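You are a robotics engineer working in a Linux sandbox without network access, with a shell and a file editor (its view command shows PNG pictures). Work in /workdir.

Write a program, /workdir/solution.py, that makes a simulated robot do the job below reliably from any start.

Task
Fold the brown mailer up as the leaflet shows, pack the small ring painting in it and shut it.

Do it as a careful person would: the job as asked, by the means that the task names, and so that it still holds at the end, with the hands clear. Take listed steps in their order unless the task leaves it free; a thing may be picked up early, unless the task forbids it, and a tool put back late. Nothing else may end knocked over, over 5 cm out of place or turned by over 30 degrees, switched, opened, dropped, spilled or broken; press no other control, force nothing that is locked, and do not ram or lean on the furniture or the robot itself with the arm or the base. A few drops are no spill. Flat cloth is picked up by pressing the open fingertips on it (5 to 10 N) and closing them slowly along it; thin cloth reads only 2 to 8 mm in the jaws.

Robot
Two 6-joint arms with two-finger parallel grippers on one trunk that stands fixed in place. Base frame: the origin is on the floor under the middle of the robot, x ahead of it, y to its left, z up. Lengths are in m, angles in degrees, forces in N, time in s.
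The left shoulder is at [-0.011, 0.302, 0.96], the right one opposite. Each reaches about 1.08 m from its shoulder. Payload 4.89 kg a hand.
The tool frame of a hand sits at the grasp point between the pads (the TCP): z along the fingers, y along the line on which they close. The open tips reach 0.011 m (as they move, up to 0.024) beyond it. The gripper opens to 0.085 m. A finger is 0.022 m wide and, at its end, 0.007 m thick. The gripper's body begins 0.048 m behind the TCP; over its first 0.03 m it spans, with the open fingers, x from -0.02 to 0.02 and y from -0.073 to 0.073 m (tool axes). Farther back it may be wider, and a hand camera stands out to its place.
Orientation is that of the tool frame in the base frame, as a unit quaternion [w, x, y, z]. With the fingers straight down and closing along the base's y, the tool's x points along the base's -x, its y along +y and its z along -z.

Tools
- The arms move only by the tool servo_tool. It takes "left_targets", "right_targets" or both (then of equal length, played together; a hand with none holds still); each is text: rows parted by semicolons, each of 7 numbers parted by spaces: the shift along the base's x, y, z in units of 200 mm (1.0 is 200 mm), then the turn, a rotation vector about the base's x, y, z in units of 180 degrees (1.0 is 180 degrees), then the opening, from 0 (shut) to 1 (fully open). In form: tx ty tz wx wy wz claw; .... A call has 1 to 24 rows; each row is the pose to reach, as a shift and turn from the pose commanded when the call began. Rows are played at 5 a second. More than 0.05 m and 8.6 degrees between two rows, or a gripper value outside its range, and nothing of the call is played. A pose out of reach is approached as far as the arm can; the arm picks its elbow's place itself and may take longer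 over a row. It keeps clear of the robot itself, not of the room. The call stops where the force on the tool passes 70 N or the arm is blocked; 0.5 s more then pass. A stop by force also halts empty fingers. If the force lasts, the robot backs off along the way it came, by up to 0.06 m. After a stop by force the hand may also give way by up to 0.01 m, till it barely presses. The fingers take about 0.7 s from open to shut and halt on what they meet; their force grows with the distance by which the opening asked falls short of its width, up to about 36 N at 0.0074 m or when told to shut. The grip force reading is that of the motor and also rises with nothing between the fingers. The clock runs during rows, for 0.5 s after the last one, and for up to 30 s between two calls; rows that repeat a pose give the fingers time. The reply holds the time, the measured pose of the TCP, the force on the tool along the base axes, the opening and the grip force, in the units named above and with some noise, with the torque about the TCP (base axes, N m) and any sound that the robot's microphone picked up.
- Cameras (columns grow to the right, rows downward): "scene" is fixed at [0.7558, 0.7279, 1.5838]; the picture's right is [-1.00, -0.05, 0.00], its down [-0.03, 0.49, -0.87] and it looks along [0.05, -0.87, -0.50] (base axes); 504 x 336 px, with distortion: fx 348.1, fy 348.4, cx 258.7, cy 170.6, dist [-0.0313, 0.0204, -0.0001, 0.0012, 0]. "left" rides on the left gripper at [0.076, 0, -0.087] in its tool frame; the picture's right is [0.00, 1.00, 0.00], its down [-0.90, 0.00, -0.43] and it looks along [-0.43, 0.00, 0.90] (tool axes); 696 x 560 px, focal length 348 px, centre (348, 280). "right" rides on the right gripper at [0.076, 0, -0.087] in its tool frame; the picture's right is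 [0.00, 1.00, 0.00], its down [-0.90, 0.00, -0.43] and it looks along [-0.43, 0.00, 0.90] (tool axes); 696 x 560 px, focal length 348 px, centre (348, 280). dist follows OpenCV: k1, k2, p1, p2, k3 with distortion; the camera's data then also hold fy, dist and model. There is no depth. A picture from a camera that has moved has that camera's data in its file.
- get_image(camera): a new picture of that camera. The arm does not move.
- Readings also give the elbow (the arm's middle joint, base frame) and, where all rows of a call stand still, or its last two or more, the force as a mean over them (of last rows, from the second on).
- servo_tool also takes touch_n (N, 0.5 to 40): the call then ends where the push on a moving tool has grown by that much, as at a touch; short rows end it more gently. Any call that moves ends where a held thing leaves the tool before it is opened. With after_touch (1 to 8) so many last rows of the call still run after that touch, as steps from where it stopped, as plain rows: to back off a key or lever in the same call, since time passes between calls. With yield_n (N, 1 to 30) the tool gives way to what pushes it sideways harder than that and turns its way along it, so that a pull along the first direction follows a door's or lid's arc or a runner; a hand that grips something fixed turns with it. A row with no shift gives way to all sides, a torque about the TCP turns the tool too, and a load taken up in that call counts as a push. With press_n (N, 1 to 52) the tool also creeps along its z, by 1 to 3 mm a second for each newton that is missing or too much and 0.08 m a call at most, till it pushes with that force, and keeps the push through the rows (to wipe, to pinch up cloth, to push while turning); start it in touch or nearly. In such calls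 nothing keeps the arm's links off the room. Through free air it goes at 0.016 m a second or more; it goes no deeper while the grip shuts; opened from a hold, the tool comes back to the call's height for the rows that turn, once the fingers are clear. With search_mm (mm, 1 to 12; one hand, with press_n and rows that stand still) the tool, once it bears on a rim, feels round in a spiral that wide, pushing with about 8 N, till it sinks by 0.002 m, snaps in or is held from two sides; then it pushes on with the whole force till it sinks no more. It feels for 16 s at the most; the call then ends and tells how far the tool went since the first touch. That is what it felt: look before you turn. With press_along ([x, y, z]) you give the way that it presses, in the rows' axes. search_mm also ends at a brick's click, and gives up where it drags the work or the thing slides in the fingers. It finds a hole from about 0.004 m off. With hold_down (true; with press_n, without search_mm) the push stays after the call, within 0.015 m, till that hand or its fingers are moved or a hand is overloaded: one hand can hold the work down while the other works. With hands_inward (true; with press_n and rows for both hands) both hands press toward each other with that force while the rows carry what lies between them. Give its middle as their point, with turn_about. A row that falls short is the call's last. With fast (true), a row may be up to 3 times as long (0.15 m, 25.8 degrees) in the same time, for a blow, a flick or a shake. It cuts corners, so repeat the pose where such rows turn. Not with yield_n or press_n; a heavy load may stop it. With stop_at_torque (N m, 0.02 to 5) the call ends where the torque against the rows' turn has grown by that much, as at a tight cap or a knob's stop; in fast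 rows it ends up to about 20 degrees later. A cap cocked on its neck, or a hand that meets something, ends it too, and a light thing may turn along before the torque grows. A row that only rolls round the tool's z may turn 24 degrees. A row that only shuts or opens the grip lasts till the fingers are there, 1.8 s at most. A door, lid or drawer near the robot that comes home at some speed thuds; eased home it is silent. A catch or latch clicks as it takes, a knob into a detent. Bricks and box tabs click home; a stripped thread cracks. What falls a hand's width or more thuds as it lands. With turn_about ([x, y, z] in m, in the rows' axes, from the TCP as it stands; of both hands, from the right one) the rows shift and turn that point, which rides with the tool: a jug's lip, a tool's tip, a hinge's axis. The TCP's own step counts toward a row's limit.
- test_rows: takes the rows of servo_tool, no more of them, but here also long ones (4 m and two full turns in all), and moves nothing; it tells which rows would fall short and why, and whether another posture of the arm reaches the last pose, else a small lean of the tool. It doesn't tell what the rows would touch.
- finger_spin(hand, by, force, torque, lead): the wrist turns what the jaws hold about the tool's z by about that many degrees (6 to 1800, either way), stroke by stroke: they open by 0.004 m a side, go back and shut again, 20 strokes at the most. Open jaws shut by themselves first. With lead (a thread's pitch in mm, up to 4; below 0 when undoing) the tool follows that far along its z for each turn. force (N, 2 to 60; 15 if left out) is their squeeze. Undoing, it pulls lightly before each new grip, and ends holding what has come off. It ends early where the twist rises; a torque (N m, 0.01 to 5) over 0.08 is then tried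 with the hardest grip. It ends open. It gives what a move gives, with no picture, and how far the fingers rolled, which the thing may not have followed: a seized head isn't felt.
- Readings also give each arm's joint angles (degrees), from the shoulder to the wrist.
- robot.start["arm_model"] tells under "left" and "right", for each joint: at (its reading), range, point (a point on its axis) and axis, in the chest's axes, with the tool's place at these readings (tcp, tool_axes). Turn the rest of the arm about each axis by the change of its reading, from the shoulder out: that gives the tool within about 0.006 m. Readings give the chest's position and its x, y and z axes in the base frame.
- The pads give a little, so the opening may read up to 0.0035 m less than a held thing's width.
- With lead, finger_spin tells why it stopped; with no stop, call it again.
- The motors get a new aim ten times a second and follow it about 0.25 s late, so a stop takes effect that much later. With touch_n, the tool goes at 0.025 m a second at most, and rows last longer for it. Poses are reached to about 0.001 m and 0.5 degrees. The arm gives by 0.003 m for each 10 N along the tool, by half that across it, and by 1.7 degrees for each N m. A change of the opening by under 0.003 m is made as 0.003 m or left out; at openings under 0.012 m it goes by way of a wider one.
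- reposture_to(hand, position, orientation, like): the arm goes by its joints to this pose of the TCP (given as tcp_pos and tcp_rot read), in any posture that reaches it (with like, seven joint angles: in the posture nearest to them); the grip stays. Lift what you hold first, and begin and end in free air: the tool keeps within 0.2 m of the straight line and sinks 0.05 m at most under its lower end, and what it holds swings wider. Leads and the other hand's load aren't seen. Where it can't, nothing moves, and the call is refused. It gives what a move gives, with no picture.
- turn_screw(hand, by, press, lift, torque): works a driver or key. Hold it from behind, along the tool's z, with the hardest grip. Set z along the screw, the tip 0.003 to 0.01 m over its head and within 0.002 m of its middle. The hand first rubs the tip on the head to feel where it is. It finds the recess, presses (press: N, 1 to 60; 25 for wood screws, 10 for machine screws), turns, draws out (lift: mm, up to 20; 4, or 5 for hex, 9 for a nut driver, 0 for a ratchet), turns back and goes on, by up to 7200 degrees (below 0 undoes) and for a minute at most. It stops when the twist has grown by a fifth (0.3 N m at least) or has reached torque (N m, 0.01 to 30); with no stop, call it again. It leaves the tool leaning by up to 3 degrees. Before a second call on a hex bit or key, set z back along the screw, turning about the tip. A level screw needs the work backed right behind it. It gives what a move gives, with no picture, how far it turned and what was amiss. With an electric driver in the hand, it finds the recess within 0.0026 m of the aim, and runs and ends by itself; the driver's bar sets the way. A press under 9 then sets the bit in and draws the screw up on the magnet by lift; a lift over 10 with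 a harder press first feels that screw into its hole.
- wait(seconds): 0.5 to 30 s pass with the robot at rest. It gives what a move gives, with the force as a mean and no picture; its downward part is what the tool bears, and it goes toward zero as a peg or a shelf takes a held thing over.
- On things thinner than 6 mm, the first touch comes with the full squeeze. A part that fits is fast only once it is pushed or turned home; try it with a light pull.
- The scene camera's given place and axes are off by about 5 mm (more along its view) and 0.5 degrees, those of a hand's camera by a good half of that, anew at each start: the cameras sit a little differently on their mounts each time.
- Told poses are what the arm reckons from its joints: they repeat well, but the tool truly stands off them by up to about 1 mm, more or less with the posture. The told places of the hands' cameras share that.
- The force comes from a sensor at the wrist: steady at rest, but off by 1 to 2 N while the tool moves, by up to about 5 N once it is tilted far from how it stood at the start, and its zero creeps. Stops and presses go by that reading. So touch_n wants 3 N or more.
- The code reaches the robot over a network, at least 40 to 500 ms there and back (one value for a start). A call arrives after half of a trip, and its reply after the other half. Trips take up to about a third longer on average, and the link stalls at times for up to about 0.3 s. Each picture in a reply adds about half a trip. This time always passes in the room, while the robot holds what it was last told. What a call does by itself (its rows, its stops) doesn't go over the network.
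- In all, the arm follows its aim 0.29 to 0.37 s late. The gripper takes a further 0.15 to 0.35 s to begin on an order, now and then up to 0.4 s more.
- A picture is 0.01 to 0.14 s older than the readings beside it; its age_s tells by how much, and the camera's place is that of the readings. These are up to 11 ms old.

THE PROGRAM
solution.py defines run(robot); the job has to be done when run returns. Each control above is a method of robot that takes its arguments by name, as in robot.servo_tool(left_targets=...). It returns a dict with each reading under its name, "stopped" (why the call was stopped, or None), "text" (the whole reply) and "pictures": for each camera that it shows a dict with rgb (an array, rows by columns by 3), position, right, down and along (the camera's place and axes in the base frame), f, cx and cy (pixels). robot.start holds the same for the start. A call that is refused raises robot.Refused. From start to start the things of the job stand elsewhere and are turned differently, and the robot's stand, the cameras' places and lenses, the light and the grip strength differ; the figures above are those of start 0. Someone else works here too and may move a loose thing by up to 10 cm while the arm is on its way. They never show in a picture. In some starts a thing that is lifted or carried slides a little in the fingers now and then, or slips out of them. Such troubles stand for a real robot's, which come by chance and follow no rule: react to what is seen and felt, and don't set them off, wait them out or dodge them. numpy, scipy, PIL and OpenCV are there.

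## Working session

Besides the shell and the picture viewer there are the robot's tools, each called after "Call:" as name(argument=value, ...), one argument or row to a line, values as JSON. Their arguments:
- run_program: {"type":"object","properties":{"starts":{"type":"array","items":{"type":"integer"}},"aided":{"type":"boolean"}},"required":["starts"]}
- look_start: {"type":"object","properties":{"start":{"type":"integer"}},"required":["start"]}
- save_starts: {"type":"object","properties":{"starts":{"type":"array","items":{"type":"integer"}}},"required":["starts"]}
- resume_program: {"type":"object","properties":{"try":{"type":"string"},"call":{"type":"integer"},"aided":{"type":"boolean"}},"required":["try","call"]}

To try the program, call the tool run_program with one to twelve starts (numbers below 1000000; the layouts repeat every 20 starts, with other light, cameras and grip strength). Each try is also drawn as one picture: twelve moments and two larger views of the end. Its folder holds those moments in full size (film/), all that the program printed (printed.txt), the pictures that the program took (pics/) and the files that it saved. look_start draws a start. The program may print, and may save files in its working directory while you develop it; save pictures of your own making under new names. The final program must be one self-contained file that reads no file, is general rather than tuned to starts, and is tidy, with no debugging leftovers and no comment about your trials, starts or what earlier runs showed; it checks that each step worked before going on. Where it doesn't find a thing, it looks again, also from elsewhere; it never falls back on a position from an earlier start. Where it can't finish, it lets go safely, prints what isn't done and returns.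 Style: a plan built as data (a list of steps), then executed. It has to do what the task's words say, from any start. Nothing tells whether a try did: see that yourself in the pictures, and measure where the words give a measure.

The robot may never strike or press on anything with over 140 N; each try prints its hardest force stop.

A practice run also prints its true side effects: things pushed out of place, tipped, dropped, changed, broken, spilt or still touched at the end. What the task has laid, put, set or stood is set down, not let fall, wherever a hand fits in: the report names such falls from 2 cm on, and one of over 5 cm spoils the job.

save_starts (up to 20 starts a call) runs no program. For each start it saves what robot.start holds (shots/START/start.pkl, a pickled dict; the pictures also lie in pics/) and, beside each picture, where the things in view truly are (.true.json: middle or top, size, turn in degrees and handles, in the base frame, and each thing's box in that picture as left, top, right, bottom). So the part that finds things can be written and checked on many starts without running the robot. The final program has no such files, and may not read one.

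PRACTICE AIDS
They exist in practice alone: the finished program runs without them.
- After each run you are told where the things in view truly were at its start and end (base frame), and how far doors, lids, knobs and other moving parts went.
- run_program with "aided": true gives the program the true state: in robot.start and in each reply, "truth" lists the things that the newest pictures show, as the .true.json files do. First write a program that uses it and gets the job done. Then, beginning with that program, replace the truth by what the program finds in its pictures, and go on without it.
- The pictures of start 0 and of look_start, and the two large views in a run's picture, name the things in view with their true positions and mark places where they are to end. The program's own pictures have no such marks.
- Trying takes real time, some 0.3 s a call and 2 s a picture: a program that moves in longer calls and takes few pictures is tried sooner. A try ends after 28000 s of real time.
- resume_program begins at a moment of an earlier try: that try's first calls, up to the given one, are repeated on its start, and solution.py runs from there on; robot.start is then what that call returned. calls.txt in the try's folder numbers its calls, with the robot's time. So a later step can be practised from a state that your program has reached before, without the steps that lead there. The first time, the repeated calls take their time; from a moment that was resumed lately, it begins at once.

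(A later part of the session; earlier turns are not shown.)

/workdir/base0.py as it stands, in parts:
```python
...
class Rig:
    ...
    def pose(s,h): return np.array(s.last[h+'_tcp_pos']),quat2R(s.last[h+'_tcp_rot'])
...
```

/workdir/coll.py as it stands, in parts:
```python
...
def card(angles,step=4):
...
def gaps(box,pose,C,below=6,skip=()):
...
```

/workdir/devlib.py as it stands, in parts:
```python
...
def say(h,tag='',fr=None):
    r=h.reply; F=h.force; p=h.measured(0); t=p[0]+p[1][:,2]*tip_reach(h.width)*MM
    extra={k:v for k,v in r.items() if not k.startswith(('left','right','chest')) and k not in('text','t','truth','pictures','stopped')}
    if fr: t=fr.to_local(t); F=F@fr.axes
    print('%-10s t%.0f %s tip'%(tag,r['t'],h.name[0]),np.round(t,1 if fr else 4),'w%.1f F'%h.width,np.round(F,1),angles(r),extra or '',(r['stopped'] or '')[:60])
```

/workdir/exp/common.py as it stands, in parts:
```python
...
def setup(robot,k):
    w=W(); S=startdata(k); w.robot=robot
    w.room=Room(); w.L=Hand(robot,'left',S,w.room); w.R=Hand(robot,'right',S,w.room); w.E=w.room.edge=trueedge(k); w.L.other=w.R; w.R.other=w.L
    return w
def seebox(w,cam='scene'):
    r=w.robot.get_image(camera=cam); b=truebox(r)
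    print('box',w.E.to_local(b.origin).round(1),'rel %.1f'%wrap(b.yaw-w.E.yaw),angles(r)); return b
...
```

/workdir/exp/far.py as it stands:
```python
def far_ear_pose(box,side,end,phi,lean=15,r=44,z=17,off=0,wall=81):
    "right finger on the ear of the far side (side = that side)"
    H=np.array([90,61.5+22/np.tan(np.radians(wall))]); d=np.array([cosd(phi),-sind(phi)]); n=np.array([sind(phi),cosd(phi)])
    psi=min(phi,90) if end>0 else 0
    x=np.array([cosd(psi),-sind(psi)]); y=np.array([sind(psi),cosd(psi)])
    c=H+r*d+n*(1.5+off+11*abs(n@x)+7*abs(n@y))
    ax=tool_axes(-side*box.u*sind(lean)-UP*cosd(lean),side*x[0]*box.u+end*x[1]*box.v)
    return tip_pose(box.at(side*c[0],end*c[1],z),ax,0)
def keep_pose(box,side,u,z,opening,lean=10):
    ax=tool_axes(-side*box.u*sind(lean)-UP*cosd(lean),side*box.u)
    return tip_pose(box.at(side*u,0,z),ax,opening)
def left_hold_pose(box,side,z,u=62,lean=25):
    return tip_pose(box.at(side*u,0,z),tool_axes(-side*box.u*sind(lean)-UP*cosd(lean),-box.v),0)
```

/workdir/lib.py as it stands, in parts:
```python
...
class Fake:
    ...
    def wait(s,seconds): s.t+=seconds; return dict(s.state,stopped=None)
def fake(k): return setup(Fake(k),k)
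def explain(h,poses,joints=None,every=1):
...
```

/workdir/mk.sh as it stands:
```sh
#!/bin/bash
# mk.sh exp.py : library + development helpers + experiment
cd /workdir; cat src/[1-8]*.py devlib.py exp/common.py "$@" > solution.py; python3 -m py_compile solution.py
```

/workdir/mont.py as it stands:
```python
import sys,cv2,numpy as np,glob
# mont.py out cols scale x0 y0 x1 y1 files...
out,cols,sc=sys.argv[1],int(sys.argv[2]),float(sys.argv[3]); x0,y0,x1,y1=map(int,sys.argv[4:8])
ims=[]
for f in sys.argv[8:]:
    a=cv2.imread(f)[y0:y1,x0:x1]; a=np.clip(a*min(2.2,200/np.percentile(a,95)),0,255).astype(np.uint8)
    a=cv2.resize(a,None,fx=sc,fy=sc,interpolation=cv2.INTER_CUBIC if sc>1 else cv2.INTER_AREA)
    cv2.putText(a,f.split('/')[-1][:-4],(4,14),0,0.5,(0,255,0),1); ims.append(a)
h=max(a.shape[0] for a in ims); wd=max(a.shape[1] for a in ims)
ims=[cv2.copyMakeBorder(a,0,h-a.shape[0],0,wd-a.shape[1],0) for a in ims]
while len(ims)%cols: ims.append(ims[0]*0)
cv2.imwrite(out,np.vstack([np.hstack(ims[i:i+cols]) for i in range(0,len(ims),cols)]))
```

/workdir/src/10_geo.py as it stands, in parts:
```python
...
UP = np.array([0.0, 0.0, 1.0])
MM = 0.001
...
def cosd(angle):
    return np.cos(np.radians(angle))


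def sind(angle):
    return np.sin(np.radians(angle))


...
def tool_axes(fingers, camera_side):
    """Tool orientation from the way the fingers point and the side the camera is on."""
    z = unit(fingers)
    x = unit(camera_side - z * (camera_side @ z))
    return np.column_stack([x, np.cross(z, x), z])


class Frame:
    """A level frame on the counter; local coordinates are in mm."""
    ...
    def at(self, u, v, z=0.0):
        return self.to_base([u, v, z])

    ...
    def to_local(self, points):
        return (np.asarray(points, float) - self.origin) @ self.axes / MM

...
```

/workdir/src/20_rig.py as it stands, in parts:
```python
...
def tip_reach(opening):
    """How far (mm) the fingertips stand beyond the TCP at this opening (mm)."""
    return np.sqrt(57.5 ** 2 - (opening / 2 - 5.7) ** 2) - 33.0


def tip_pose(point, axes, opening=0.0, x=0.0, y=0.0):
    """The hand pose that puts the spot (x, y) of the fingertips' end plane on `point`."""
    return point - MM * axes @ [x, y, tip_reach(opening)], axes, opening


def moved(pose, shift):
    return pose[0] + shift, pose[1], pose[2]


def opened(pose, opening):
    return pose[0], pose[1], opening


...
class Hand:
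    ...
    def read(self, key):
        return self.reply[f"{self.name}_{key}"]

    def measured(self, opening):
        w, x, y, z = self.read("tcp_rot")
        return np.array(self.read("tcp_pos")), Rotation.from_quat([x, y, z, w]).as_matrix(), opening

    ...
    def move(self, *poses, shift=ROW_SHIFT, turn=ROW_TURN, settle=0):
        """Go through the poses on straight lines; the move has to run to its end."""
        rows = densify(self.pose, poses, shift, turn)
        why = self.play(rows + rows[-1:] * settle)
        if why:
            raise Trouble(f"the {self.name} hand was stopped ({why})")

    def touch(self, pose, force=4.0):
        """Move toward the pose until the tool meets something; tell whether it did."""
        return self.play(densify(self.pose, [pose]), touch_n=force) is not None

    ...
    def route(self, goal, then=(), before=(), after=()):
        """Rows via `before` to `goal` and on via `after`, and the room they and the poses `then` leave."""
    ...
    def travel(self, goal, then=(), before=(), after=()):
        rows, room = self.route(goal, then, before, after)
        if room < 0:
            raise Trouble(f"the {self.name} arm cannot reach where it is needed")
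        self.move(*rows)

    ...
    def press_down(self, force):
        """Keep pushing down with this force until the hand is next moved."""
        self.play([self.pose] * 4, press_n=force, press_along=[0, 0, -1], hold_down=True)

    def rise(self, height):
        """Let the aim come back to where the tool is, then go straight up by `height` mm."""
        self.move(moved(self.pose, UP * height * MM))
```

```bash
cd /workdir; cat > exp/t1.py <<'E'
from coll import *
exec(open('/workdir/exp/far.py').read())
for k in (2,):
    w=fake(k); E=w.E; box=Frame(E.at(0,94),E.yaw-90)
    print(E.to_local(w.R.arm.base),E.to_local(w.L.arm.base),w.R.arm.range)
    w.L.travel(left_hold_pose(box,1,120),after=[left_hold_pose(box,1,3)])
    for end in (-1,1):
      for lean in (15,5,0):
        P=[far_ear_pose(box,-1,end,0,lean,off=14)]+[far_ear_pose(box,-1,end,a,lean) for a in np.linspace(0,145,14)]
        rows,room=w.R.route(moved(P[0],UP*0.1),after=P); print(k,end,lean,room)
        if rows: explain(w.R,rows,every=4)
E
./py exp/t1.py
```

```text
[ 588.8339 -203.1747   48.8   ] [   0.0701 -802.3051   48.8   ] [[-170.  170.]
 [ -95.  112.]
 [   2.  164.]
 [ -66.  273.]
 [-170.  170.]
 [-175.  175.]]
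2 -1 15 14.085035532277633
  0 [292.  27. 321.] [-14. -17.  91.  73.  90. -22.] slack 73 self 268 (26, 21) room 254
  4 [203.  76. 279.] [ -9.  -3.  85.  79.  88. -46.] slack 78 self 209 (26, 22) room 252
  8 [113. 125. 236.] [ -6.  12.  75.  81.  85. -73.] slack 73 self 163 (26, 22) room 244
  12 [ 24. 173. 194.] [  -3.   28.   58.   79.   83. -101.] slack 56 self 157 (26, 22) room 225
  16 [-65. 222. 151.] [  -2.   49.   30.   69.   80. -129.] slack 28 self 181 (26, 26) room 186
  20 [-67. 235.  40.] [  -2.   50.   44.   83.   80. -138.] slack 37 self 170 (26, 26) room 76
  24 [-37. 227.  40.] [  -3.   45.   54.   87.   80. -139.] slack 36 self 158 (25, 26) room 76
  28 [-19. 196.  40.] [  -3.   39.   63.   91.   80. -138.] slack 37 self 125 (25, 26) room 76
  32 [-29. 162.  40.] [  -0.   38.   66.   93.   79. -136.] slack 39 self 94 (25, 26) room 76
2 -1 5 19.852242467767013
  0 [292.  27. 321.] [-14. -17.  91.  74.  90. -22.] slack 73 self 268 (26, 21) room 255
  4 [203.  75. 279.] [ -8.  -4.  87.  82.  89. -45.] slack 77 self 207 (26, 22) room 255
  8 [113. 123. 237.] [ -4.  10.  78.  86.  88. -71.] slack 76 self 157 (26, 22) room 249
  12 [ 24. 170. 194.] [ -1.  25.  64.  86.  88. -99.] slack 62 self 147 (26, 22) room 230
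  16 [-65. 218. 152.] [   1.   43.   42.   81.   87. -126.] slack 40 self 169 (26, 26) room 189
  20 [-67. 231.  41.] [   0.   45.   54.   96.   86. -135.] slack 40 self 153 (21, 26) room 79
  24 [-37. 223.  41.] [  -1.   40.   62.   99.   87. -136.] slack 39 self 138 (25, 26) room 79
  28 [-19. 192.  41.] [  -0.   36.   70.  102.   86. -135.] slack 40 self 105 (25, 26) room 79
  32 [-29. 158.  41.] [   2.   34.   73.  103.   86. -132.] slack 43 self 75 (25, 26) room 79
2 -1 0 14.929901899940802
  0 [292.  27. 321.] [-14. -17.  91.  74.  90. -22.] slack 73 self 268 (26, 21) room 255
  4 [203.  74. 279.] [ -8.  -4.  87.  83.  90. -45.] slack 77 self 206 (26, 22) room 256
  8 [113. 122. 237.] [ -3.   9.  79.  89.  90. -71.] slack 77 self 154 (26, 22) room 251
  12 [ 24. 169. 194.] [ -0.  24.  67.  90.  90. -97.] slack 65 self 142 (26, 22) room 232
  16 [-65. 216. 152.] [   2.   40.   47.   87.   90. -125.] slack 45 self 164 (26, 26) room 190
  20 [-67. 229.  41.] [   1.   43.   58.  101.   90. -133.] slack 42 self 137 (20, 22) room 79
  24 [-37. 221.  41.] [   0.   38.   66.  105.   90. -134.] slack 41 self 128 (25, 26) room 79
  28 [-19. 189.  41.] [   1.   34.   74.  108.   90. -134.] slack 41 self 95 (25, 26) room 79
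  32 [-29. 156.  41.] [   4.   33.   76.  108.   90. -131.] slack 44 self 65 (25, 26) room 79
2 1 15 -39.19738601506924
  0 [306.  23. 325.] [-16. -19.  91.  72.  90.  -8.] slack 73 self 276 (26, 21) room 253
  4 [275.  53. 299.] [-15. -13.  91.  76.  89.  24.] slack 73 self 248 (26, 22) room 250
  8 [244.  83. 272.] [-14.  -6.  89.  79.  88.  56.] slack 75 self 233 (26, 22) room 246
  12 [213. 113. 246.] [-13.   0.  86.  81.  87.  88.] slack 77 self 200 (29, 22) room 241
  16 [181. 144. 220.] [-13.   7.  83.  82.  85. 119.] slack 56 self 197 (27, 22) room 236
  20 [150. 174. 193.] [-12.  14.  78.  83.  84. 151.] slack 24 self 176 (27, 22) room 222
  24 [119. 204. 167.] [-12.  21.  72.  83.  83. 182.] slack -7 self 176 (27, 26) room 198
  28 [ 87. 234. 140.] [-11.  29.  65.  81.  82. 213.] slack -38 self 194 (27, 26) room 176
  32 [ 56. 234.  40.] [ -9.  35.  70.  93.  81. 192.] slack -17 self 152 (27, 26) room 72
  36 [ 28. 215.  40.] [ -7.  36.  69.  93.  81. 150.] slack 25 self 110 (27, 26) room 66
  40 [ 20. 185.  40.] [ -5.  34.  72.  94.  80. 130.] slack 45 self 78 (27, 26) room 65
2 1 5 -42.267826939570966
  0 [306.  23. 325.] [-16. -19.  92.  73.  90.  -8.] slack 72 self 276 (26, 21) room 254
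  4 [275.  52. 299.] [-14. -14.  92.  77.  90.  25.] slack 72 self 247 (26, 22) room 252
  8 [244.  82. 273.] [-13.  -8.  91.  82.  89.  57.] slack 73 self 231 (26, 22) room 249
  12 [213. 112. 246.] [-12.  -2.  89.  86.  89.  89.] slack 75 self 194 (29, 22) room 246
  16 [181. 141. 220.] [-11.   4.  87.  89.  88. 121.] slack 54 self 190 (27, 22) room 241
  20 [150. 171. 194.] [-10.  11.  83.  91.  88. 153.] slack 22 self 166 (27, 22) room 229
  24 [119. 200. 167.] [-10.  17.  78.  92.  87. 185.] slack -10 self 166 (27, 26) room 203
  28 [ 87. 230. 141.] [ -9.  24.  73.  93.  87. 216.] slack -41 self 182 (27, 26) room 179
  32 [ 56. 230.  41.] [ -7.  31.  78. 105.  87. 196.] slack -21 self 137 (27, 26) room 77
  36 [ 28. 211.  41.] [ -4.  32.  76. 104.  87. 154.] slack 21 self 94 (27, 26) room 75
  40 [ 20. 181.  41.] [ -2.  30.  78. 105.  87. 133.] slack 42 self 62 (27, 26) room 75
2 1 0 -43.60205409025147
  0 [306.  23. 325.] [-16. -19.  92.  73.  90.  -8.] slack 72 self 276 (26, 21) room 254
  4 [275.  52. 299.] [-14. -14.  92.  78.  90.  25.] slack 72 self 247 (26, 22) room 253
  8 [244.  81. 273.] [-12.  -8.  92.  83.  90.  57.] slack 72 self 230 (29, 21) room 251
  12 [213. 111. 246.] [-11.  -3.  91.  88.  90.  90.] slack 73 self 191 (29, 22) room 248
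  16 [181. 140. 220.] [-10.   3.  88.  92.  90. 122.] slack 53 self 187 (27, 22) room 244
  20 [150. 169. 194.] [ -9.   9.  85.  95.  90. 154.] slack 21 self 161 (27, 22) room 232
  24 [119. 199. 168.] [ -9.  16.  81.  97.  90. 186.] slack -11 self 161 (27, 26) room 205
  28 [ 87. 228. 141.] [ -8.  22.  77.  99.  90. 218.] slack -43 self 176 (27, 26) room 179
  32 [ 56. 228.  41.] [ -6.  29.  82. 111.  90. 197.] slack -22 self 130 (27, 26) room 79
  36 [ 28. 209.  41.] [ -3.  30.  80. 110.  90. 156.] slack 19 self 86 (27, 26) room 79
  40 [ 20. 179.  41.] [ -1.  29.  82. 111.  90. 135.] slack 40 self 54 (27, 26) room 79
```

```bash
cd /workdir; cat > exp/far.py <<'E'
def far_ear_pose(box,side,end,phi,pitch=42,r=42,z=15,off=0,wall=82):
    H=np.array([90,61.5+18/np.tan(np.radians(wall))]); d=np.array([cosd(phi),-sind(phi)]); n=np.array([sind(phi),cosd(phi)])
    c=H+r*d+n*(1.5+off+11*abs(n[1])+7*sind(pitch)*n[0])
    ax=tool_axes(-side*box.u*cosd(pitch)-UP*sind(pitch),box.v)
    return tip_pose(box.at(side*c[0],end*c[1],z),ax,0)
def keep_pose(box,side,u,z,opening,lean=10):
    ax=tool_axes(-side*box.u*sind(lean)-UP*cosd(lean),side*box.u)
    return tip_pose(box.at(side*u,0,z),ax,opening)
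def left_hold_pose(box,side,z,u=62,lean=30):
    return tip_pose(box.at(side*u,0,z),tool_axes(-side*box.u*sind(lean)-UP*cosd(lean),-box.v),0)
E
cat > exp/t1.py <<'E'
from coll import *
exec(open('/workdir/exp/far.py').read())
for k in (2,0,11,13,16):
    w=fake(k); E=w.E; box=Frame(E.at(0,94),E.yaw-90)
    w.L.travel(left_hold_pose(box,1,120),after=[left_hold_pose(box,1,3)])
    for end,pitch in ((-1,70),(-1,62),(1,42),(1,50)):
        P=[far_ear_pose(box,-1,end,0,pitch,off=14)]+[far_ear_pose(box,-1,end,a,pitch) for a in np.linspace(0,140,11)]
        rows,room=w.R.route(moved(P[0],UP*0.1),after=P); print(k,end,pitch,room)
        if k==2:
            for a,p in zip([0]+list(np.linspace(0,140,11)),P):
                print('  ',round(a),gaps(box,p,card({'front':81,'back':80,('front ear' if end<0 else 'back ear',-1):a})))
E
./py exp/t1.py
```

```text
2 -1 70 -inf
   0 []
   0 ['front ear-1/holder -4']
   14 ['front ear-1/holder -2']
   28 ['front ear-1/holder -2']
   42 ['front ear-1/holder -0']
   56 ['front ear-1/holder 0']
   70 ['front ear-1/tip 1']
   84 ['front ear-1/tip 1']
   98 ['front ear-1/kn1 -0']
   112 ['front ear-1/tip -0']
   126 ['front ear-1/tip 0']
   140 ['front ear-1/tip 1']
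2 -1 62 -inf
   0 []
   0 ['front ear-1/holder -4']
   14 ['front ear-1/holder -2']
   28 ['front ear-1/holder -0']
   42 ['front ear-1/tip 1']
   56 ['front ear-1/tip 1']
   70 ['front ear-1/tip 1']
   84 ['front ear-1/tip 1']
   98 ['front ear-1/tip 0']
   112 ['front ear-1/tip 0']
   126 ['front ear-1/tip 1']
   140 ['front ear-1/tip 1']
2 1 42 7.909873853014236
   0 []
   0 ['back ear-1/holder -4']
   14 ['back ear-1/holder -1']
   28 ['back ear-1/tip 0']
   42 ['back ear-1/tip 0']
   56 ['back ear-1/tip 1']
   70 ['back ear-1/tip 0']
   84 ['back ear-1/tip 0']
   98 ['back ear-1/tip 1']
   112 ['back ear-1/tip 1']
   126 ['back ear-1/tip 1']
   140 ['back ear-1/tip 1', 'wing-1/cam 3']
2 1 50 14.252707477107617
   0 []
   0 ['back ear-1/holder -4']
   14 ['back ear-1/holder -1']
   28 ['back ear-1/tip -0']
   42 ['back ear-1/tip 0']
   56 ['back ear-1/tip 1']
   70 ['back ear-1/tip 0']
   84 ['back ear-1/tip 1']
   98 ['back ear-1/tip 1']
   112 ['back ear-1/tip 1']
   126 ['back ear-1/tip 1', 'wing-1/cam -2']
   140 ['back ear-1/tip 1', 'wing-1/cam -8']
0 -1 70 -inf
0 -1 62 -inf
0 1 42 7.910635016408772
0 1 50 14.25318123455883
11 -1 70 -inf
11 -1 62 -inf
11 1 42 7.914127675288881
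11 1 50 14.248576989012506
13 -1 70 -inf
13 -1 62 -inf
13 1 42 7.912200690224033
13 1 50 14.247368422901207
16 -1 70 -inf
16 -1 62 -inf
16 1 42 7.909869338885276
16 1 50 14.25288602573189
```

```bash
cd /workdir; python3 - <<'E'
s=open('exp/far.py').read()
s=s.replace("""    c=H+r*d+n*(1.5+off+11*abs(n[1])+7*sind(pitch)*n[0])
    ax=tool_axes(-side*box.u*cosd(pitch)-UP*sind(pitch),box.v)
""","""    if end>0:
        c=H+r*d+n*(1.5+off+11*abs(n[1])+7*sind(pitch)*n[0])
        ax=tool_axes(-side*box.u*cosd(pitch)-UP*sind(pitch),box.v)
    else:
        c=H+r*d+n*(1.5+off+7*abs(n[1])+11*n[0]); z=26
        ax=tool_axes(-side*box.u*sind(5)-UP*cosd(5),side*box.u)
""")
open('exp/far.py','w').write(s)
E
cat exp/far.py > exp/e20.py; cat >> exp/e20.py <<'E'
def resync(h): h.pose=h.measured(h.pose[2])
def run(robot):
    w=setup(robot,2); E=w.E; L=w.L; R=w.R; side=1
    box=seebox(w)
    L.move(opened(moved(L.pose,-0.08*E.v),0))
    L.travel(left_hold_pose(box,1,110),after=[left_hold_pose(box,1,9)])
    L.touch(left_hold_pose(box,1,0),5); L.press_down(15); say(L,'hold',box)
    R.pose=opened(R.pose,0)
    for end in (1,-1):
        P=[far_ear_pose(box,-1,end,0,off=14)]+[far_ear_pose(box,-1,end,a) for a in np.linspace(0,140,13)]
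        if end>0: R.travel(moved(P[0],UP*0.22),before=[moved(R.pose,UP*0.15)],after=P[:1])
        else: R.travel(moved(P[0],UP*0.07),after=P[:1])
        R.move(*P[1:]); say(R,'ear',box); robot.wait(seconds=2)
        R.move(moved(P[-1],-box.u*0.125) if end>0 else moved(P[-1],-box.u*0.07)); say(R,'ear out',box)
        if end>0: R.rise(60)
    R.rise(60); R.move(keep_pose(box,-1,96,80,44)); seebox(w,'right')
    R.move(keep_pose(box,-1,96,56,44)); R.touch(keep_pose(box,-1,96,40,44),4); say(R,'on ears',box); seebox(w,'right')
    z=box.to_local(R.pose[0]+R.pose[1][:,2]*tip_reach(44)*MM)[2]; print(z)
    for u,dz,o in ((88,2,42),(80,4,42),(72,6,44),(66,7,46)):
        R.move(keep_pose(box,-1,u,z-dz,o)); say(R,'drag',box)
    R.press_down(20); say(R,'pressed',box); seebox(w,'right')
    L.rise(15); resync(L); L.rise(70); seebox(w,'left'); seebox(w)
E
./mk.sh exp/e20.py
```

```text
(no output)
```

Call:
resume_program(
  try="021_start2",
  call=35,
  aided=true,
)

```text
start 2: the program crashed; ended at 92 s after 5 calls; force stops 0; side effects: art box is still touched; picture: runs/027_start2/film.png
truly, at the start (base frame, m): brown mailer middle [0.745, -0.301, 0.913], turned -132.0 degrees; small ring painting middle [0.99, -0.064, 0.967], turned -8.0 degrees; brown mailer inside top [0.748, -0.304, 0.914], turned -132.0 degrees; brown mailer right front ear middle [0.602, -0.329, 0.913], turned to -0.0 degrees (shut 90.0, open 0.0); brown mailer right inner wall middle [0.625, -0.434, 0.913], turned to 0.0 degrees (shut 90.0, open 0.0); brown mailer right wall top middle [0.645, -0.412, 0.913], turned to -0.0 degrees (shut 90.0, open 0.0); brown mailer right outer wall middle [0.665, -0.39, 0.913], turned to -0.0 degrees (shut 90.0, open 0.0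)
truly, at the end (base frame, m): brown mailer middle [0.691, -0.22, 0.912], turned 135.0 degrees; small ring painting middle [0.99, -0.064, 0.967], turned -8.0 degrees; brown mailer right outer wall middle [0.606, -0.135, 0.912], turned to -1.8 degrees (shut 90.0, open 0.0); brown mailer right back ear middle [0.561, -0.185, 0.937], turned to -1.0 degrees (shut 90.0, open 0.0); brown mailer right front ear middle [0.655, -0.09, 0.937], turned to -1.1 degrees (shut 90.0, open 0.0); brown mailer right wall top middle [0.585, -0.114, 0.911], turned to -1.2 degrees (shut 90.0, open 0.0); brown mailer front wall middle [0.738, -0.173, 0.938], turned to 80.7 degrees (shut 90.0, open 0.0); brown mailer back wall middle [0.645, -0.267, 0.939], turned to 79.6 degrees (shut 90.0, open 0.0); brown mailer right inner wall middle [0.564, -0.094, 0.909], turned to -0.9 degrees (shut 90.0, open 0.0); brown mailer right lid wing middle [0.562, -0.207, 1.025], turned to 0.3 degrees (shut 90.0, open 0.0); brown mailer lid middle [0.634, -0.278, 1.024], turned to 0.0 degrees (shut 90.0, open 0.0); brown mailer tuck flap middle [0.623, -0.289, 1.105], turned to 0.0 degrees (shut 90.0, open 0.0); brown mailer left back ear middle [0.728, -0.349, 0.937], turned to -1.0 degrees (shut 90.0, open 0.0); brown mailer left lid wing middle [0.706, -0.349, 1.025], turned to 0.0 degrees (shut 90.0, open 0.0); picture holder middle [0.99, -0.064, 0.928], turned -8.0 degrees; side cupboard drawer middle [0.6, -0.513, 0.753], slid to 0.0 (shut 0.0, open 0.4)
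truly, parts that move: brown mailer right front ear turns from 90 (shut) to 0 (open) degrees: -0 at the start, -5.1 to 0.3 on the way, -1.1 at the end; brown mailer right inner wall turns from 90 (shut) to 0 (open) degrees: 0 at the start, -0.9 to 0 on the way, -0.9 at the end; brown mailer right wall top turns from 90 (shut) to 0 (open) degrees: -0 at the start, -1.2 to -0 on the way, -1.2 at the end; brown mailer right outer wall turns from 90 (shut) to 0 (open) degrees: -0 at the start, -3.6 to -0 on the way, -1.8 at the end; brown mailer front wall turns from 90 (shut) to 0 (open) degrees: 0 at the start, 0 to 139.5 on the way, 80.7 at the end; brown mailer right back ear turns from 90 (shut) to 0 (open) degrees: 0.2 at the start, -6.6 to 0.2 on the way, -1 at the end; brown mailer back wall turns from 90 (shut) to 0 (open) degrees: -0 at the start, -0 to 140 on the way, 79.6 at the end; brown mailer tuck flap turns from 90 (shut) to 0 (open) degrees: 0 at the start, 0 to 0 on the way, 0 at the end
box [-2.2 96.2  0. ] rel -89.3 back 80, front 81, R outer -2 ([0.691, -0.219, 0.912], 135.0, 0)
hold       t92 l tip [62.2  0.3  4.3] w0.0 F [ 2.2  0.8 12. ] back 80, front 81, R outer -2 ([0.691, -0.22, 0.912], 135.0, 0)  
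Traceback (most recent call last):
  File "solution.py", line 533, in run
    if end>0: R.travel(moved(P[0],UP*0.22),before=[moved(R.pose,UP*0.15)],after=P[:1])
              ~~~~~~~~^^^^^^^^^^^^^^^^^^^^^^^^^^^^^^^^^^^^^^^^^^^^^^^^^^^^^^^^^^^^^^^^
  File "solution.py", line 307, in travel
    raise Trouble(f"the {self.name} arm cannot reach where it is needed")
<run_path>.Trouble: the right arm cannot reach where it is needed
```

```bash
cd /workdir; python3 - <<'E'
s=open('exp/e20.py').read()
s=s.replace("R.travel(moved(P[0],UP*0.22),before=[moved(R.pose,UP*0.15)],after=P[:1])","print(box.to_local(R.pose[0])); R.travel(moved(P[0],UP*0.06+box.v*0.1),after=P[:1],then=P)")
open('exp/e20.py','w').write(s)
E
./mk.sh exp/e20.py
```

```text
(no output)
```

Call:
resume_program(
  try="021_start2",
  call=35,
  aided=true,
)

```text
start 2: the program crashed; ended at 104 s after 9 calls; force stops 0; side effects: art box is still touched; picture: runs/028_start2/film.png
truly, at the start (base frame, m): brown mailer middle [0.745, -0.301, 0.913], turned -132.0 degrees; small ring painting middle [0.99, -0.064, 0.967], turned -8.0 degrees; brown mailer inside top [0.748, -0.304, 0.914], turned -132.0 degrees; brown mailer right front ear middle [0.602, -0.329, 0.913], turned to -0.0 degrees (shut 90.0, open 0.0); brown mailer right inner wall middle [0.625, -0.434, 0.913], turned to 0.0 degrees (shut 90.0, open 0.0); brown mailer right wall top middle [0.645, -0.412, 0.913], turned to -0.0 degrees (shut 90.0, open 0.0); brown mailer right outer wall middle [0.665, -0.39, 0.913], turned to -0.0 degrees (shut 90.0, open 0.0)
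truly, at the end (base frame, m): brown mailer middle [0.692, -0.22, 0.912], turned 135.0 degrees; small ring painting middle [0.99, -0.064, 0.967], turned -8.0 degrees; brown mailer inside top [0.689, -0.223, 0.914], turned 135.0 degrees; brown mailer left inner wall middle [0.819, -0.345, 0.913], turned to 0.1 degrees (shut 90.0, open 0.0); brown mailer right outer wall middle [0.606, -0.135, 0.912], turned to -1.8 degrees (shut 90.0, open 0.0); brown mailer left wall top middle [0.798, -0.325, 0.913], turned to 0.2 degrees (shut 90.0, open 0.0); brown mailer left outer wall middle [0.777, -0.304, 0.913], turned to 0.0 degrees (shut 90.0, open 0.0); brown mailer right front ear middle [0.655, -0.09, 0.937], turned to -1.1 degrees (shut 90.0, open 0.0); brown mailer right wall top middle [0.585, -0.114, 0.911], turned to -1.2 degrees (shut 90.0, open 0.0); brown mailer right back ear middle [0.56, -0.186, 0.937], turned to -1.0 degrees (shut 90.0, open 0.0); brown mailer left back ear middle [0.73, -0.317, 0.944], turned to 76.6 degrees (shut 90.0, open 0.0); brown mailer front wall middle [0.738, -0.173, 0.938], turned to 80.7 degrees (shut 90.0, open 0.0); brown mailer back wall middle [0.644, -0.268, 0.938], turned to 75.1 degrees (shut 90.0, open 0.0); brown mailer right inner wall middle [0.564, -0.094, 0.909], turned to -0.9 degrees (shut 90.0, open 0.0); brown mailer left front ear middle [0.821, -0.255, 0.937], turned to -1.0 degrees (shut 90.0, open 0.0); brown mailer right lid wing middle [0.556, -0.213, 1.023], turned to 0.3 degrees (shut 90.0, open 0.0)
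truly, parts that move: brown mailer right front ear turns from 90 (shut) to 0 (open) degrees: -0 at the start, -1.1 to -0 on the way, -1.1 at the end; brown mailer right inner wall turns from 90 (shut) to 0 (open) degrees: 0 at the start, -0.9 to 0 on the way, -0.9 at the end; brown mailer right wall top turns from 90 (shut) to 0 (open) degrees: -0 at the start, -1.2 to -0 on the way, -1.2 at the end; brown mailer right outer wall turns from 90 (shut) to 0 (open) degrees: -0 at the start, -1.8 to -0 on the way, -1.8 at the end; brown mailer right back ear turns from 90 (shut) to 0 (open) degrees: -1 at the start, -1 to -1 on the way, -1 at the end; brown mailer right lid wing turns from 90 (shut) to 0 (open) degrees: 0.3 at the start, 0.3 to 0.3 on the way, 0.3 at the end; brown mailer tuck flap turns from 90 (shut) to 0 (open) degrees: 0 at the start, 0 to 0 on the way, 0 at the end; brown mailer back wall turns from 90 (shut) to 0 (open) degrees: 79.6 at the start, 75.1 to 79.6 on the way, 75.1 at the end
box [-2.2 96.2  0. ] rel -89.3 back 80, front 81, R outer -2 ([0.691, -0.219, 0.912], 135.0, 0)
hold       t92 l tip [62.2  0.1  4.3] w0.0 F [ 2.1  0.7 11.5] back 80, front 81, R outer -2 ([0.691, -0.22, 0.912], 135.0, 0)  
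[ 68.1305 254.6623 238.4   ]
ear        t100 r tip [-66.4  27.2  15.2] w0.0 F [-3.6  2.2  0.9] back 77, front 81, L back ear 137, R outer -2 ([0.692, -0.22, 0.912], 135.0, 0)  
Traceback (most recent call last):
  File "solution.py", line 536, in run
    R.move(moved(P[-1],-box.u*0.125) if end>0 else moved(P[-1],-box.u*0.07)); say(R,'ear out',box)
    ~~~~~~^^^^^^^^^^^^^^^^^^^^^^^^^^^^^^^^^^^^^^^^^^^^^^^^^^^^^^^^^^^^^^^^^^
  File "solution.py", line 253, in move
    raise Trouble(f"the {self.name} hand was stopped ({why})")
<run_path>.Trouble: the right hand was stopped (right hand out of reach, approached as far as the arm can: row 3 (row 3: joint 3 at its end (1 is at the shoulder); short by 0.026 m and 0.0 degrees))
```

```bash
cd /workdir; python3 - <<'E'
s=open('exp/e20.py').read()
s=s.replace("R.move(moved(P[-1],-box.u*0.125) if end>0 else moved(P[-1],-box.u*0.07))","R.move(moved(P[-1],-box.u*0.06))")
s=s.replace("if end>0: R.rise(60)","if end>0: R.move(moved(R.pose,UP*0.05-box.u*0.01))")
open('exp/e20.py','w').write(s)
E
./mk.sh exp/e20.py
```

```text
(no output)
```

Call:
resume_program(
  try="021_start2",
  call=35,
  aided=true,
)

```text
start 2: the program ran to its end; ended at 138 s after 30 calls; force stops 0; side effects: art box left front ear is still touched; art box left back ear is still touched; art box front is still touched; art box lid is still touched; picture: runs/029_start2/film.png
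truly, at the start (base frame, m): brown mailer middle [0.745, -0.301, 0.913], turned -132.0 degrees; small ring painting middle [0.99, -0.064, 0.967], turned -8.0 degrees; brown mailer inside top [0.748, -0.304, 0.914], turned -132.0 degrees; brown mailer right front ear middle [0.602, -0.329, 0.913], turned to -0.0 degrees (shut 90.0, open 0.0); brown mailer right inner wall middle [0.625, -0.434, 0.913], turned to 0.0 degrees (shut 90.0, open 0.0); brown mailer right wall top middle [0.645, -0.412, 0.913], turned to -0.0 degrees (shut 90.0, open 0.0); brown mailer right outer wall middle [0.665, -0.39, 0.913], turned to -0.0 degrees (shut 90.0, open 0.0)
truly, at the end (base frame, m): brown mailer middle [0.692, -0.22, 0.913], turned 135.0 degrees; small ring painting middle [0.99, -0.064, 0.967], turned -8.0 degrees; brown mailer inside top [0.689, -0.223, 0.914], turned 135.0 degrees; brown mailer left front ear middle [0.775, -0.254, 0.937], turned to 104.4 degrees (shut 90.0, open 0.0); brown mailer left back ear middle [0.727, -0.304, 0.938], turned to 102.1 degrees (shut 90.0, open 0.0); brown mailer left outer wall middle [0.777, -0.305, 0.913], turned to 0.0 degrees (shut 90.0, open 0.0); brown mailer right lid wing middle [0.572, -0.197, 1.027], turned to 0.3 degrees (shut 90.0, open 0.0); brown mailer left wall top middle [0.798, -0.326, 0.913], turned to 0.5 degrees (shut 90.0, open 0.0); brown mailer front wall middle [0.734, -0.177, 0.939], turned to 92.2 degrees (shut 90.0, open 0.0); brown mailer back wall middle [0.648, -0.264, 0.939], turned to 89.7 degrees (shut 90.0, open 0.0); brown mailer lid middle [0.644, -0.268, 1.025], turned to -5.3 degrees (shut 90.0, open 0.0); brown mailer right front ear middle [0.652, -0.094, 0.938], turned to -1.1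 degrees (shut 90.0, open 0.0); brown mailer right back ear middle [0.565, -0.181, 0.938], turned to -1.0 degrees (shut 90.0, open 0.0); brown mailer left lid wing middle [0.715, -0.34, 1.027], turned to -1.3 degrees (shut 90.0, open 0.0); brown mailer right outer wall middle [0.607, -0.135, 0.912], turned to -1.7 degrees (shut 90.0, open 0.0); brown mailer left inner wall middle [0.819, -0.346, 0.913], turned to 0.1 degrees (shut 90.0, open 0.0)
truly, parts that move: brown mailer right front ear turns from 90 (shut) to 0 (open) degrees: -0 at the start, -1.1 to -0 on the way, -1.1 at the end; brown mailer right inner wall turns from 90 (shut) to 0 (open) degrees: 0 at the start, -0.9 to 0 on the way, -0.9 at the end; brown mailer right wall top turns from 90 (shut) to 0 (open) degrees: -0 at the start, -1.2 to -0 on the way, -1.2 at the end; brown mailer right outer wall turns from 90 (shut) to 0 (open) degrees: -0 at the start, -1.8 to -0 on the way, -1.7 at the end; brown mailer right back ear turns from 90 (shut) to 0 (open) degrees: -1 at the start, -1 to -1 on the way, -1 at the end; brown mailer right lid wing turns from 90 (shut) to 0 (open) degrees: 0.3 at the start, 0.3 to 0.3 on the way, 0.3 at the end; brown mailer tuck flap turns from 90 (shut) to 0 (open) degrees: 0 at the start, 0 to 0 on the way, 0 at the end; brown mailer back wall turns from 90 (shut) to 0 (open) degrees: 79.6 at the start, 74.9 to 92.3 on the way, 89.7 at the end
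26.8  14.7] w0.0 F [-3.7  2.3  0.6] back 76, front 81, L back ear 137, R outer -2 ([0.692, -0.22, 0.912], 135.0, 0)  
ear out    t105 r tip [-125.7   27.5   15.1] w0.0 F [-3.   2.8  1.3] back 75, front 81, L back ear 78, R outer -2 ([0.692, -0.22, 0.912], 135.0, 0)  
ear        t114 r tip [-67.2 -26.1  26.3] w0.0 F [-1.6  1.   0. ] back 75, front 80, L back ear 78, L front ear 138, R outer -2 ([0.691, -0.22, 0.912], 135.0, 0)  
ear out    t118 r tip [-126.9  -26.7   26.1] w0.0 F [-1.1  0.5 -0.4] back 75, front 78, L back ear 78, L front ear 77, R outer -2 ([0.691, -0.22, 0.912], 135.0, 0)  
box [-1.8 96.7  0. ] rel -89.4 back 75, front 78, L back ear 78, L front ear 77, R outer -2 ([0.691, -0.22, 0.912], 135.0, 0)
on ears    t124 r tip [-96.   -0.4  52.1] w44.4 F [-1.3  0.1  0.6] back 76, front 79, L back ear 78, L front ear 77, R outer -2 ([0.691, -0.22, 0.912], 135.0, 0) {'stopped in row 1 (right hand)': "the force on the tool changed by as much as was asked; the commanded pose now lies on the row's line, as far along as the tool got"} stopped in row 1 (right hand): the force on the tool changed
box [-1.8 96.7  0. ] rel -89.4 back 76, front 79, L back ear 78, L front ear 77, R outer -2 ([0.691, -0.22, 0.912], 135.0, 0)
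52.0903157737983
drag       t126 r tip [-88.6   0.5  51.4] w41.1 F [-2.2  0.9  3.4] back 78, front 80, L back ear 86, L front ear 81, R outer -2 ([0.691, -0.22, 0.912], 135.0, 0)  
drag       t127 r tip [-80.6   0.2  50.4] w41.4 F [-1.7  0.9  3.7] back 79, front 81, L back ear 96, L front ear 92, R outer -2 ([0.691, -0.22, 0.912], 135.0, 0)  
drag       t129 r tip [-72.    0.5  47.9] w44.4 F [-1.7  0.9  3.5] back 82, front 85, L back ear 107, L front ear 102, R outer -2 ([0.691, -0.22, 0.912], 135.0, 0)  
drag       t131 r tip [-66.3   0.4  46.8] w47.7 F [-1.6  1.1  4.2] back 84, front 86, L back ear 115, L front ear 111, R outer -2 ([0.691, -0.22, 0.912], 135.0, 0)  
pressed    t134 r tip [-66.7  -0.1  38.7] w50.0 F [-1.  -0.3 10.4] back 92, front 92, L back ear 113, L front ear 110, lid -8, R outer -2 ([0.691, -0.22, 0.912], 135.0, 0)  
box [-1.8 96.7  0. ] rel -89.4 back 92, front 92, L back ear 113, L front ear 110, lid -8, R outer -2 ([0.691, -0.22, 0.912], 135.0, 0)
box [-2.  96.9  0. ] rel -89.5 back 90, front 92, L back ear 102, L front ear 104, lid -5, R outer -2 ([0.692, -0.22, 0.913], 135.0, 0)
box [-2.  96.9  0. ] rel -89.5 back 90, front 92, L back ear 102, L front ear 104, lid -5, R outer -2 ([0.692, -0.22, 0.913], 135.0, 0)
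```

```bash
cd /workdir; ls runs/029_start2/pics; tail -12 runs/029_start2/calls.txt; ./py mont.py v/m1.png 3 0.8 0 0 696 560 runs/029_start2/pics/*_right.png runs/029_start2/pics/*_left.png runs/029_start2/film/11*
```

```text
054_scene.json
054_scene.png
075_right.json
075_right.png
079_right.json
079_right.png
086_right.json
086_right.png
089_left.json
089_left.png
090_scene.json
090_scene.png
54 124.1 s servo_tool
55 124.4 s get_image
56 126.3 s servo_tool
57 127.4 s servo_tool
58 129.4 s servo_tool
59 131.2 s servo_tool
60 133.6 s servo_tool
61 133.8 s get_image
62 135.6 s servo_tool
63 137.5 s servo_tool
64 137.8 s get_image
65 138.1 s get_image
```

View /workdir/v/m1.png

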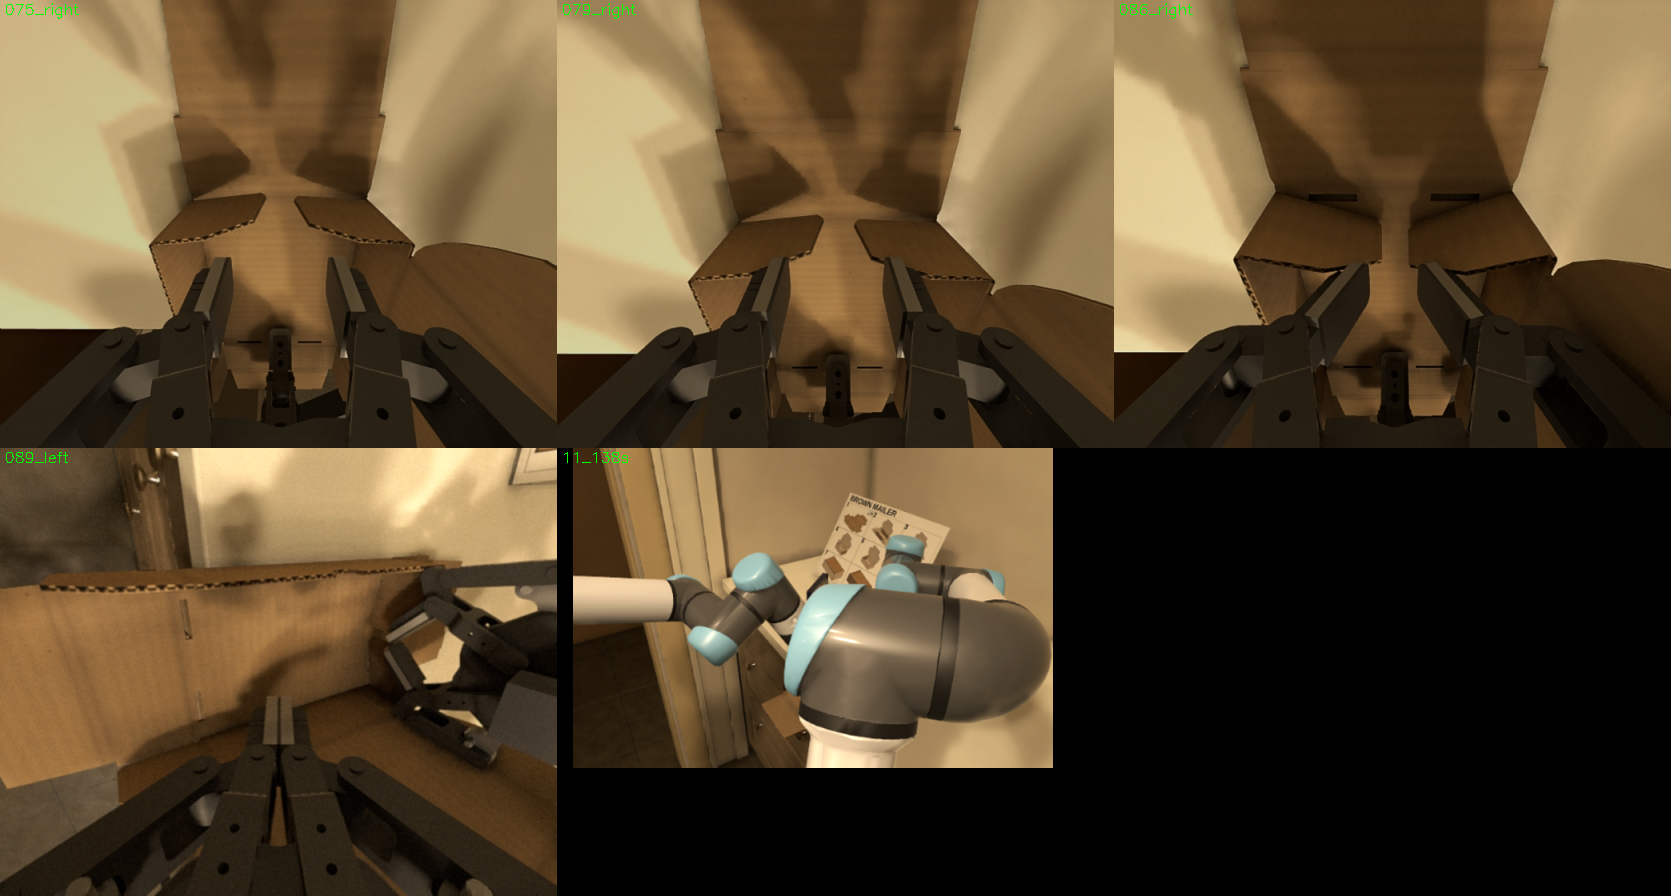

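```bash
cd /workdir; cat exp/far.py > exp/e21.py; cat >> exp/e21.py <<'E'
def resync(h): h.pose=h.measured(h.pose[2])
def run(robot):
    w=setup(robot,2); E=w.E; L=w.L; R=w.R; side=1
    box=seebox(w,'right'); L.pose=opened(L.pose,0)
    K=lambda u,z,o: keep_pose(box,-1,u,z,o,lean=5)
    R.move(K(92,80,80),K(92,64,80),settle=2); R.touch(K(92,45,80),4); say(R,'on ears',box); seebox(w,'right')
    z=box.to_local(R.pose[0]+R.pose[1][:,2]*tip_reach(80)*MM)[2]; print(z)
    for u,dz,o in ((87,3,76),(82,5,74),(77,7,74),(72,9,74)):
        R.move(K(u,z-dz,o)); say(R,'drag',box)
    seebox(w,'right')
    R.press_down(18); robot.wait(seconds=3); R.reply=robot.wait(seconds=0.5); say(R,'pressed',box); seebox(w,'right')
    L.rise(15); resync(L); L.rise(70); seebox(w,'left'); R.reply=L.reply; say(R,'alone',box)
E
./mk.sh exp/e21.py; sed -n 48,56p runs/029_start2/calls.txt
```

```text
48 116.8 s wait
49 118.1 s servo_tool
50 119.4 s servo_tool
51 121.2 s servo_tool
52 121.4 s get_image
53 122.7 s servo_tool
54 124.1 s servo_tool
55 124.4 s get_image
56 126.3 s servo_tool
```

Call:
resume_program(
  try="029_start2",
  call=51,
  aided=true,
)

```text
start 2: the program ran to its end; ended at 142 s after 16 calls; force stops 0; side effects: art box left front ear is still touched; art box left back ear is still touched; art box left dust is still touched; picture: runs/030_start2/film.png
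truly, at the start (base frame, m): brown mailer middle [0.745, -0.301, 0.913], turned -132.0 degrees; small ring painting middle [0.99, -0.064, 0.967], turned -8.0 degrees; brown mailer inside top [0.748, -0.304, 0.914], turned -132.0 degrees; brown mailer right front ear middle [0.602, -0.329, 0.913], turned to -0.0 degrees (shut 90.0, open 0.0); brown mailer right inner wall middle [0.625, -0.434, 0.913], turned to 0.0 degrees (shut 90.0, open 0.0); brown mailer right wall top middle [0.645, -0.412, 0.913], turned to -0.0 degrees (shut 90.0, open 0.0); brown mailer right outer wall middle [0.665, -0.39, 0.913], turned to -0.0 degrees (shut 90.0, open 0.0)
truly, at the end (base frame, m): brown mailer middle [0.691, -0.22, 0.912], turned 135.0 degrees; small ring painting middle [0.99, -0.064, 0.967], turned -8.0 degrees; brown mailer inside top [0.689, -0.223, 0.914], turned 135.0 degrees; brown mailer left back ear middle [0.723, -0.303, 0.939], turned to 108.6 degrees (shut 90.0, open 0.0); brown mailer left front ear middle [0.775, -0.254, 0.937], turned to 104.3 degrees (shut 90.0, open 0.0); brown mailer left outer wall middle [0.777, -0.304, 0.912], turned to 0.0 degrees (shut 90.0, open 0.0); brown mailer left lid wing middle [0.71, -0.345, 1.026], turned to 0.0 degrees (shut 90.0, open 0.0); brown mailer left wall top middle [0.798, -0.325, 0.913], turned to 0.5 degrees (shut 90.0, open 0.0); brown mailer front wall middle [0.734, -0.177, 0.939], turned to 91.0 degrees (shut 90.0, open 0.0); brown mailer back wall middle [0.648, -0.264, 0.939], turned to 88.2 degrees (shut 90.0, open 0.0); brown mailer right front ear middle [0.652, -0.094, 0.938], turned to -1.1 degrees (shut 90.0, open 0.0); brown mailer right back ear middle [0.564, -0.182, 0.938], turned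 to -1.0 degrees (shut 90.0, open 0.0); brown mailer lid middle [0.638, -0.274, 1.024], turned to -10.0 degrees (shut 90.0, open 0.0); brown mailer right outer wall middle [0.606, -0.136, 0.912], turned to -1.7 degrees (shut 90.0, open 0.0); brown mailer left inner wall middle [0.819, -0.346, 0.913], turned to 0.1 degrees (shut 90.0, open 0.0); brown mailer right wall top middle [0.585, -0.115, 0.911], turned to -1.2 degrees (shut 90.0, open 0.0)
truly, parts that move: brown mailer right front ear turns from 90 (shut) to 0 (open) degrees: -0 at the start, -1.1 to -0 on the way, -1.1 at the end; brown mailer right inner wall turns from 90 (shut) to 0 (open) degrees: 0 at the start, -0.9 to 0 on the way, -0.9 at the end; brown mailer right wall top turns from 90 (shut) to 0 (open) degrees: -0 at the start, -1.2 to -0 on the way, -1.2 at the end; brown mailer right outer wall turns from 90 (shut) to 0 (open) degrees: -0 at the start, -1.8 to -0 on the way, -1.7 at the end; brown mailer right back ear turns from 90 (shut) to 0 (open) degrees: -1 at the start, -1 to -1 on the way, -1 at the end; brown mailer right lid wing turns from 90 (shut) to 0 (open) degrees: 0.3 at the start, 0.3 to 0.3 on the way, 0.3 at the end; brown mailer tuck flap turns from 90 (shut) to 0 (open) degrees: 0 at the start, 0 to 0 on the way, 0 at the end; brown mailer back wall turns from 90 (shut) to 0 (open) degrees: 79.6 at the start, 74.9 to 88.2 on the way, 88.2 at the end
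box [-1.8 96.7  0. ] rel -89.4 back 75, front 78, L back ear 78, L front ear 77, R outer -2 ([0.691, -0.22, 0.912], 135.0, 0)
on ears    t125 r tip [-91.9  -0.6  56.5] w80.3 F [-0.9 -0.1  0.1] back 76, front 78, L back ear 78, L front ear 77, R outer -2 ([0.692, -0.22, 0.912], 135.0, 0) {'stopped in row 1 (right hand)': "the force on the tool changed by as much as was asked; the commanded pose now lies on the row's line, as far along as the tool got"} stopped in row 1 (right hand): the force on the tool changed
box [-1.9 96.8  0. ] rel -89.4 back 76, front 78, L back ear 78, L front ear 77, R outer -2 ([0.692, -0.22, 0.912], 135.0, 0)
56.40031428619774
drag       t127 r tip [-87.9   0.9  55.6] w77.0 F [-2.   0.7  3.5] back 78, front 80, L back ear 85, L front ear 80, R outer -2 ([0.692, -0.22, 0.912], 135.0, 0)  
drag       t129 r tip [-83.    0.8  54.7] w74.7 F [-1.9  0.6  4.1] back 79, front 81, L back ear 93, L front ear 88, R outer -2 ([0.692, -0.22, 0.912], 135.0, 0)  
drag       t130 r tip [-78.5   0.5  53. ] w75.5 F [-2.4  0.9  5.2] back 83, front 84, L back ear 99, L front ear 95, R outer -2 ([0.691, -0.22, 0.912], 135.0, 0)  
drag       t131 r tip [-73.3   0.2  51.9] w75.9 F [-3.2  0.4  7.1] back 84, front 86, L back ear 108, L front ear 104, lid -2, R outer -2 ([0.691, -0.22, 0.912], 135.0, 0)  
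box [-1.8 96.7  0. ] rel -89.4 back 84, front 86, L back ear 108, L front ear 105, lid -2, R outer -2 ([0.691, -0.22, 0.912], 135.0, 0)
pressed    t139 r tip [-72.9   0.5  49. ] w77.0 F [-1.2 -0.8 17. ] back 88, front 91, L back ear 109, L front ear 105, lid -10, R outer -2 ([0.691, -0.22, 0.912], 135.0, 0)  
box [-1.8 96.7  0. ] rel -89.4 back 88, front 91, L back ear 109, L front ear 105, lid -10, R outer -2 ([0.691, -0.22, 0.912], 135.0, 0)
box [-1.8 96.7  0. ] rel -89.4 back 88, front 91, L back ear 109, L front ear 104, lid -10, R outer -2 ([0.691, -0.22, 0.912], 135.0, 0)
alone      t142 r tip [-73.    0.2  48.8] w77.0 F [-1.1 -1.  17. ] back 88, front 91, L back ear 109, L front ear 104, lid -10, R outer -2 ([0.691, -0.22, 0.912], 135.0, 0)
```

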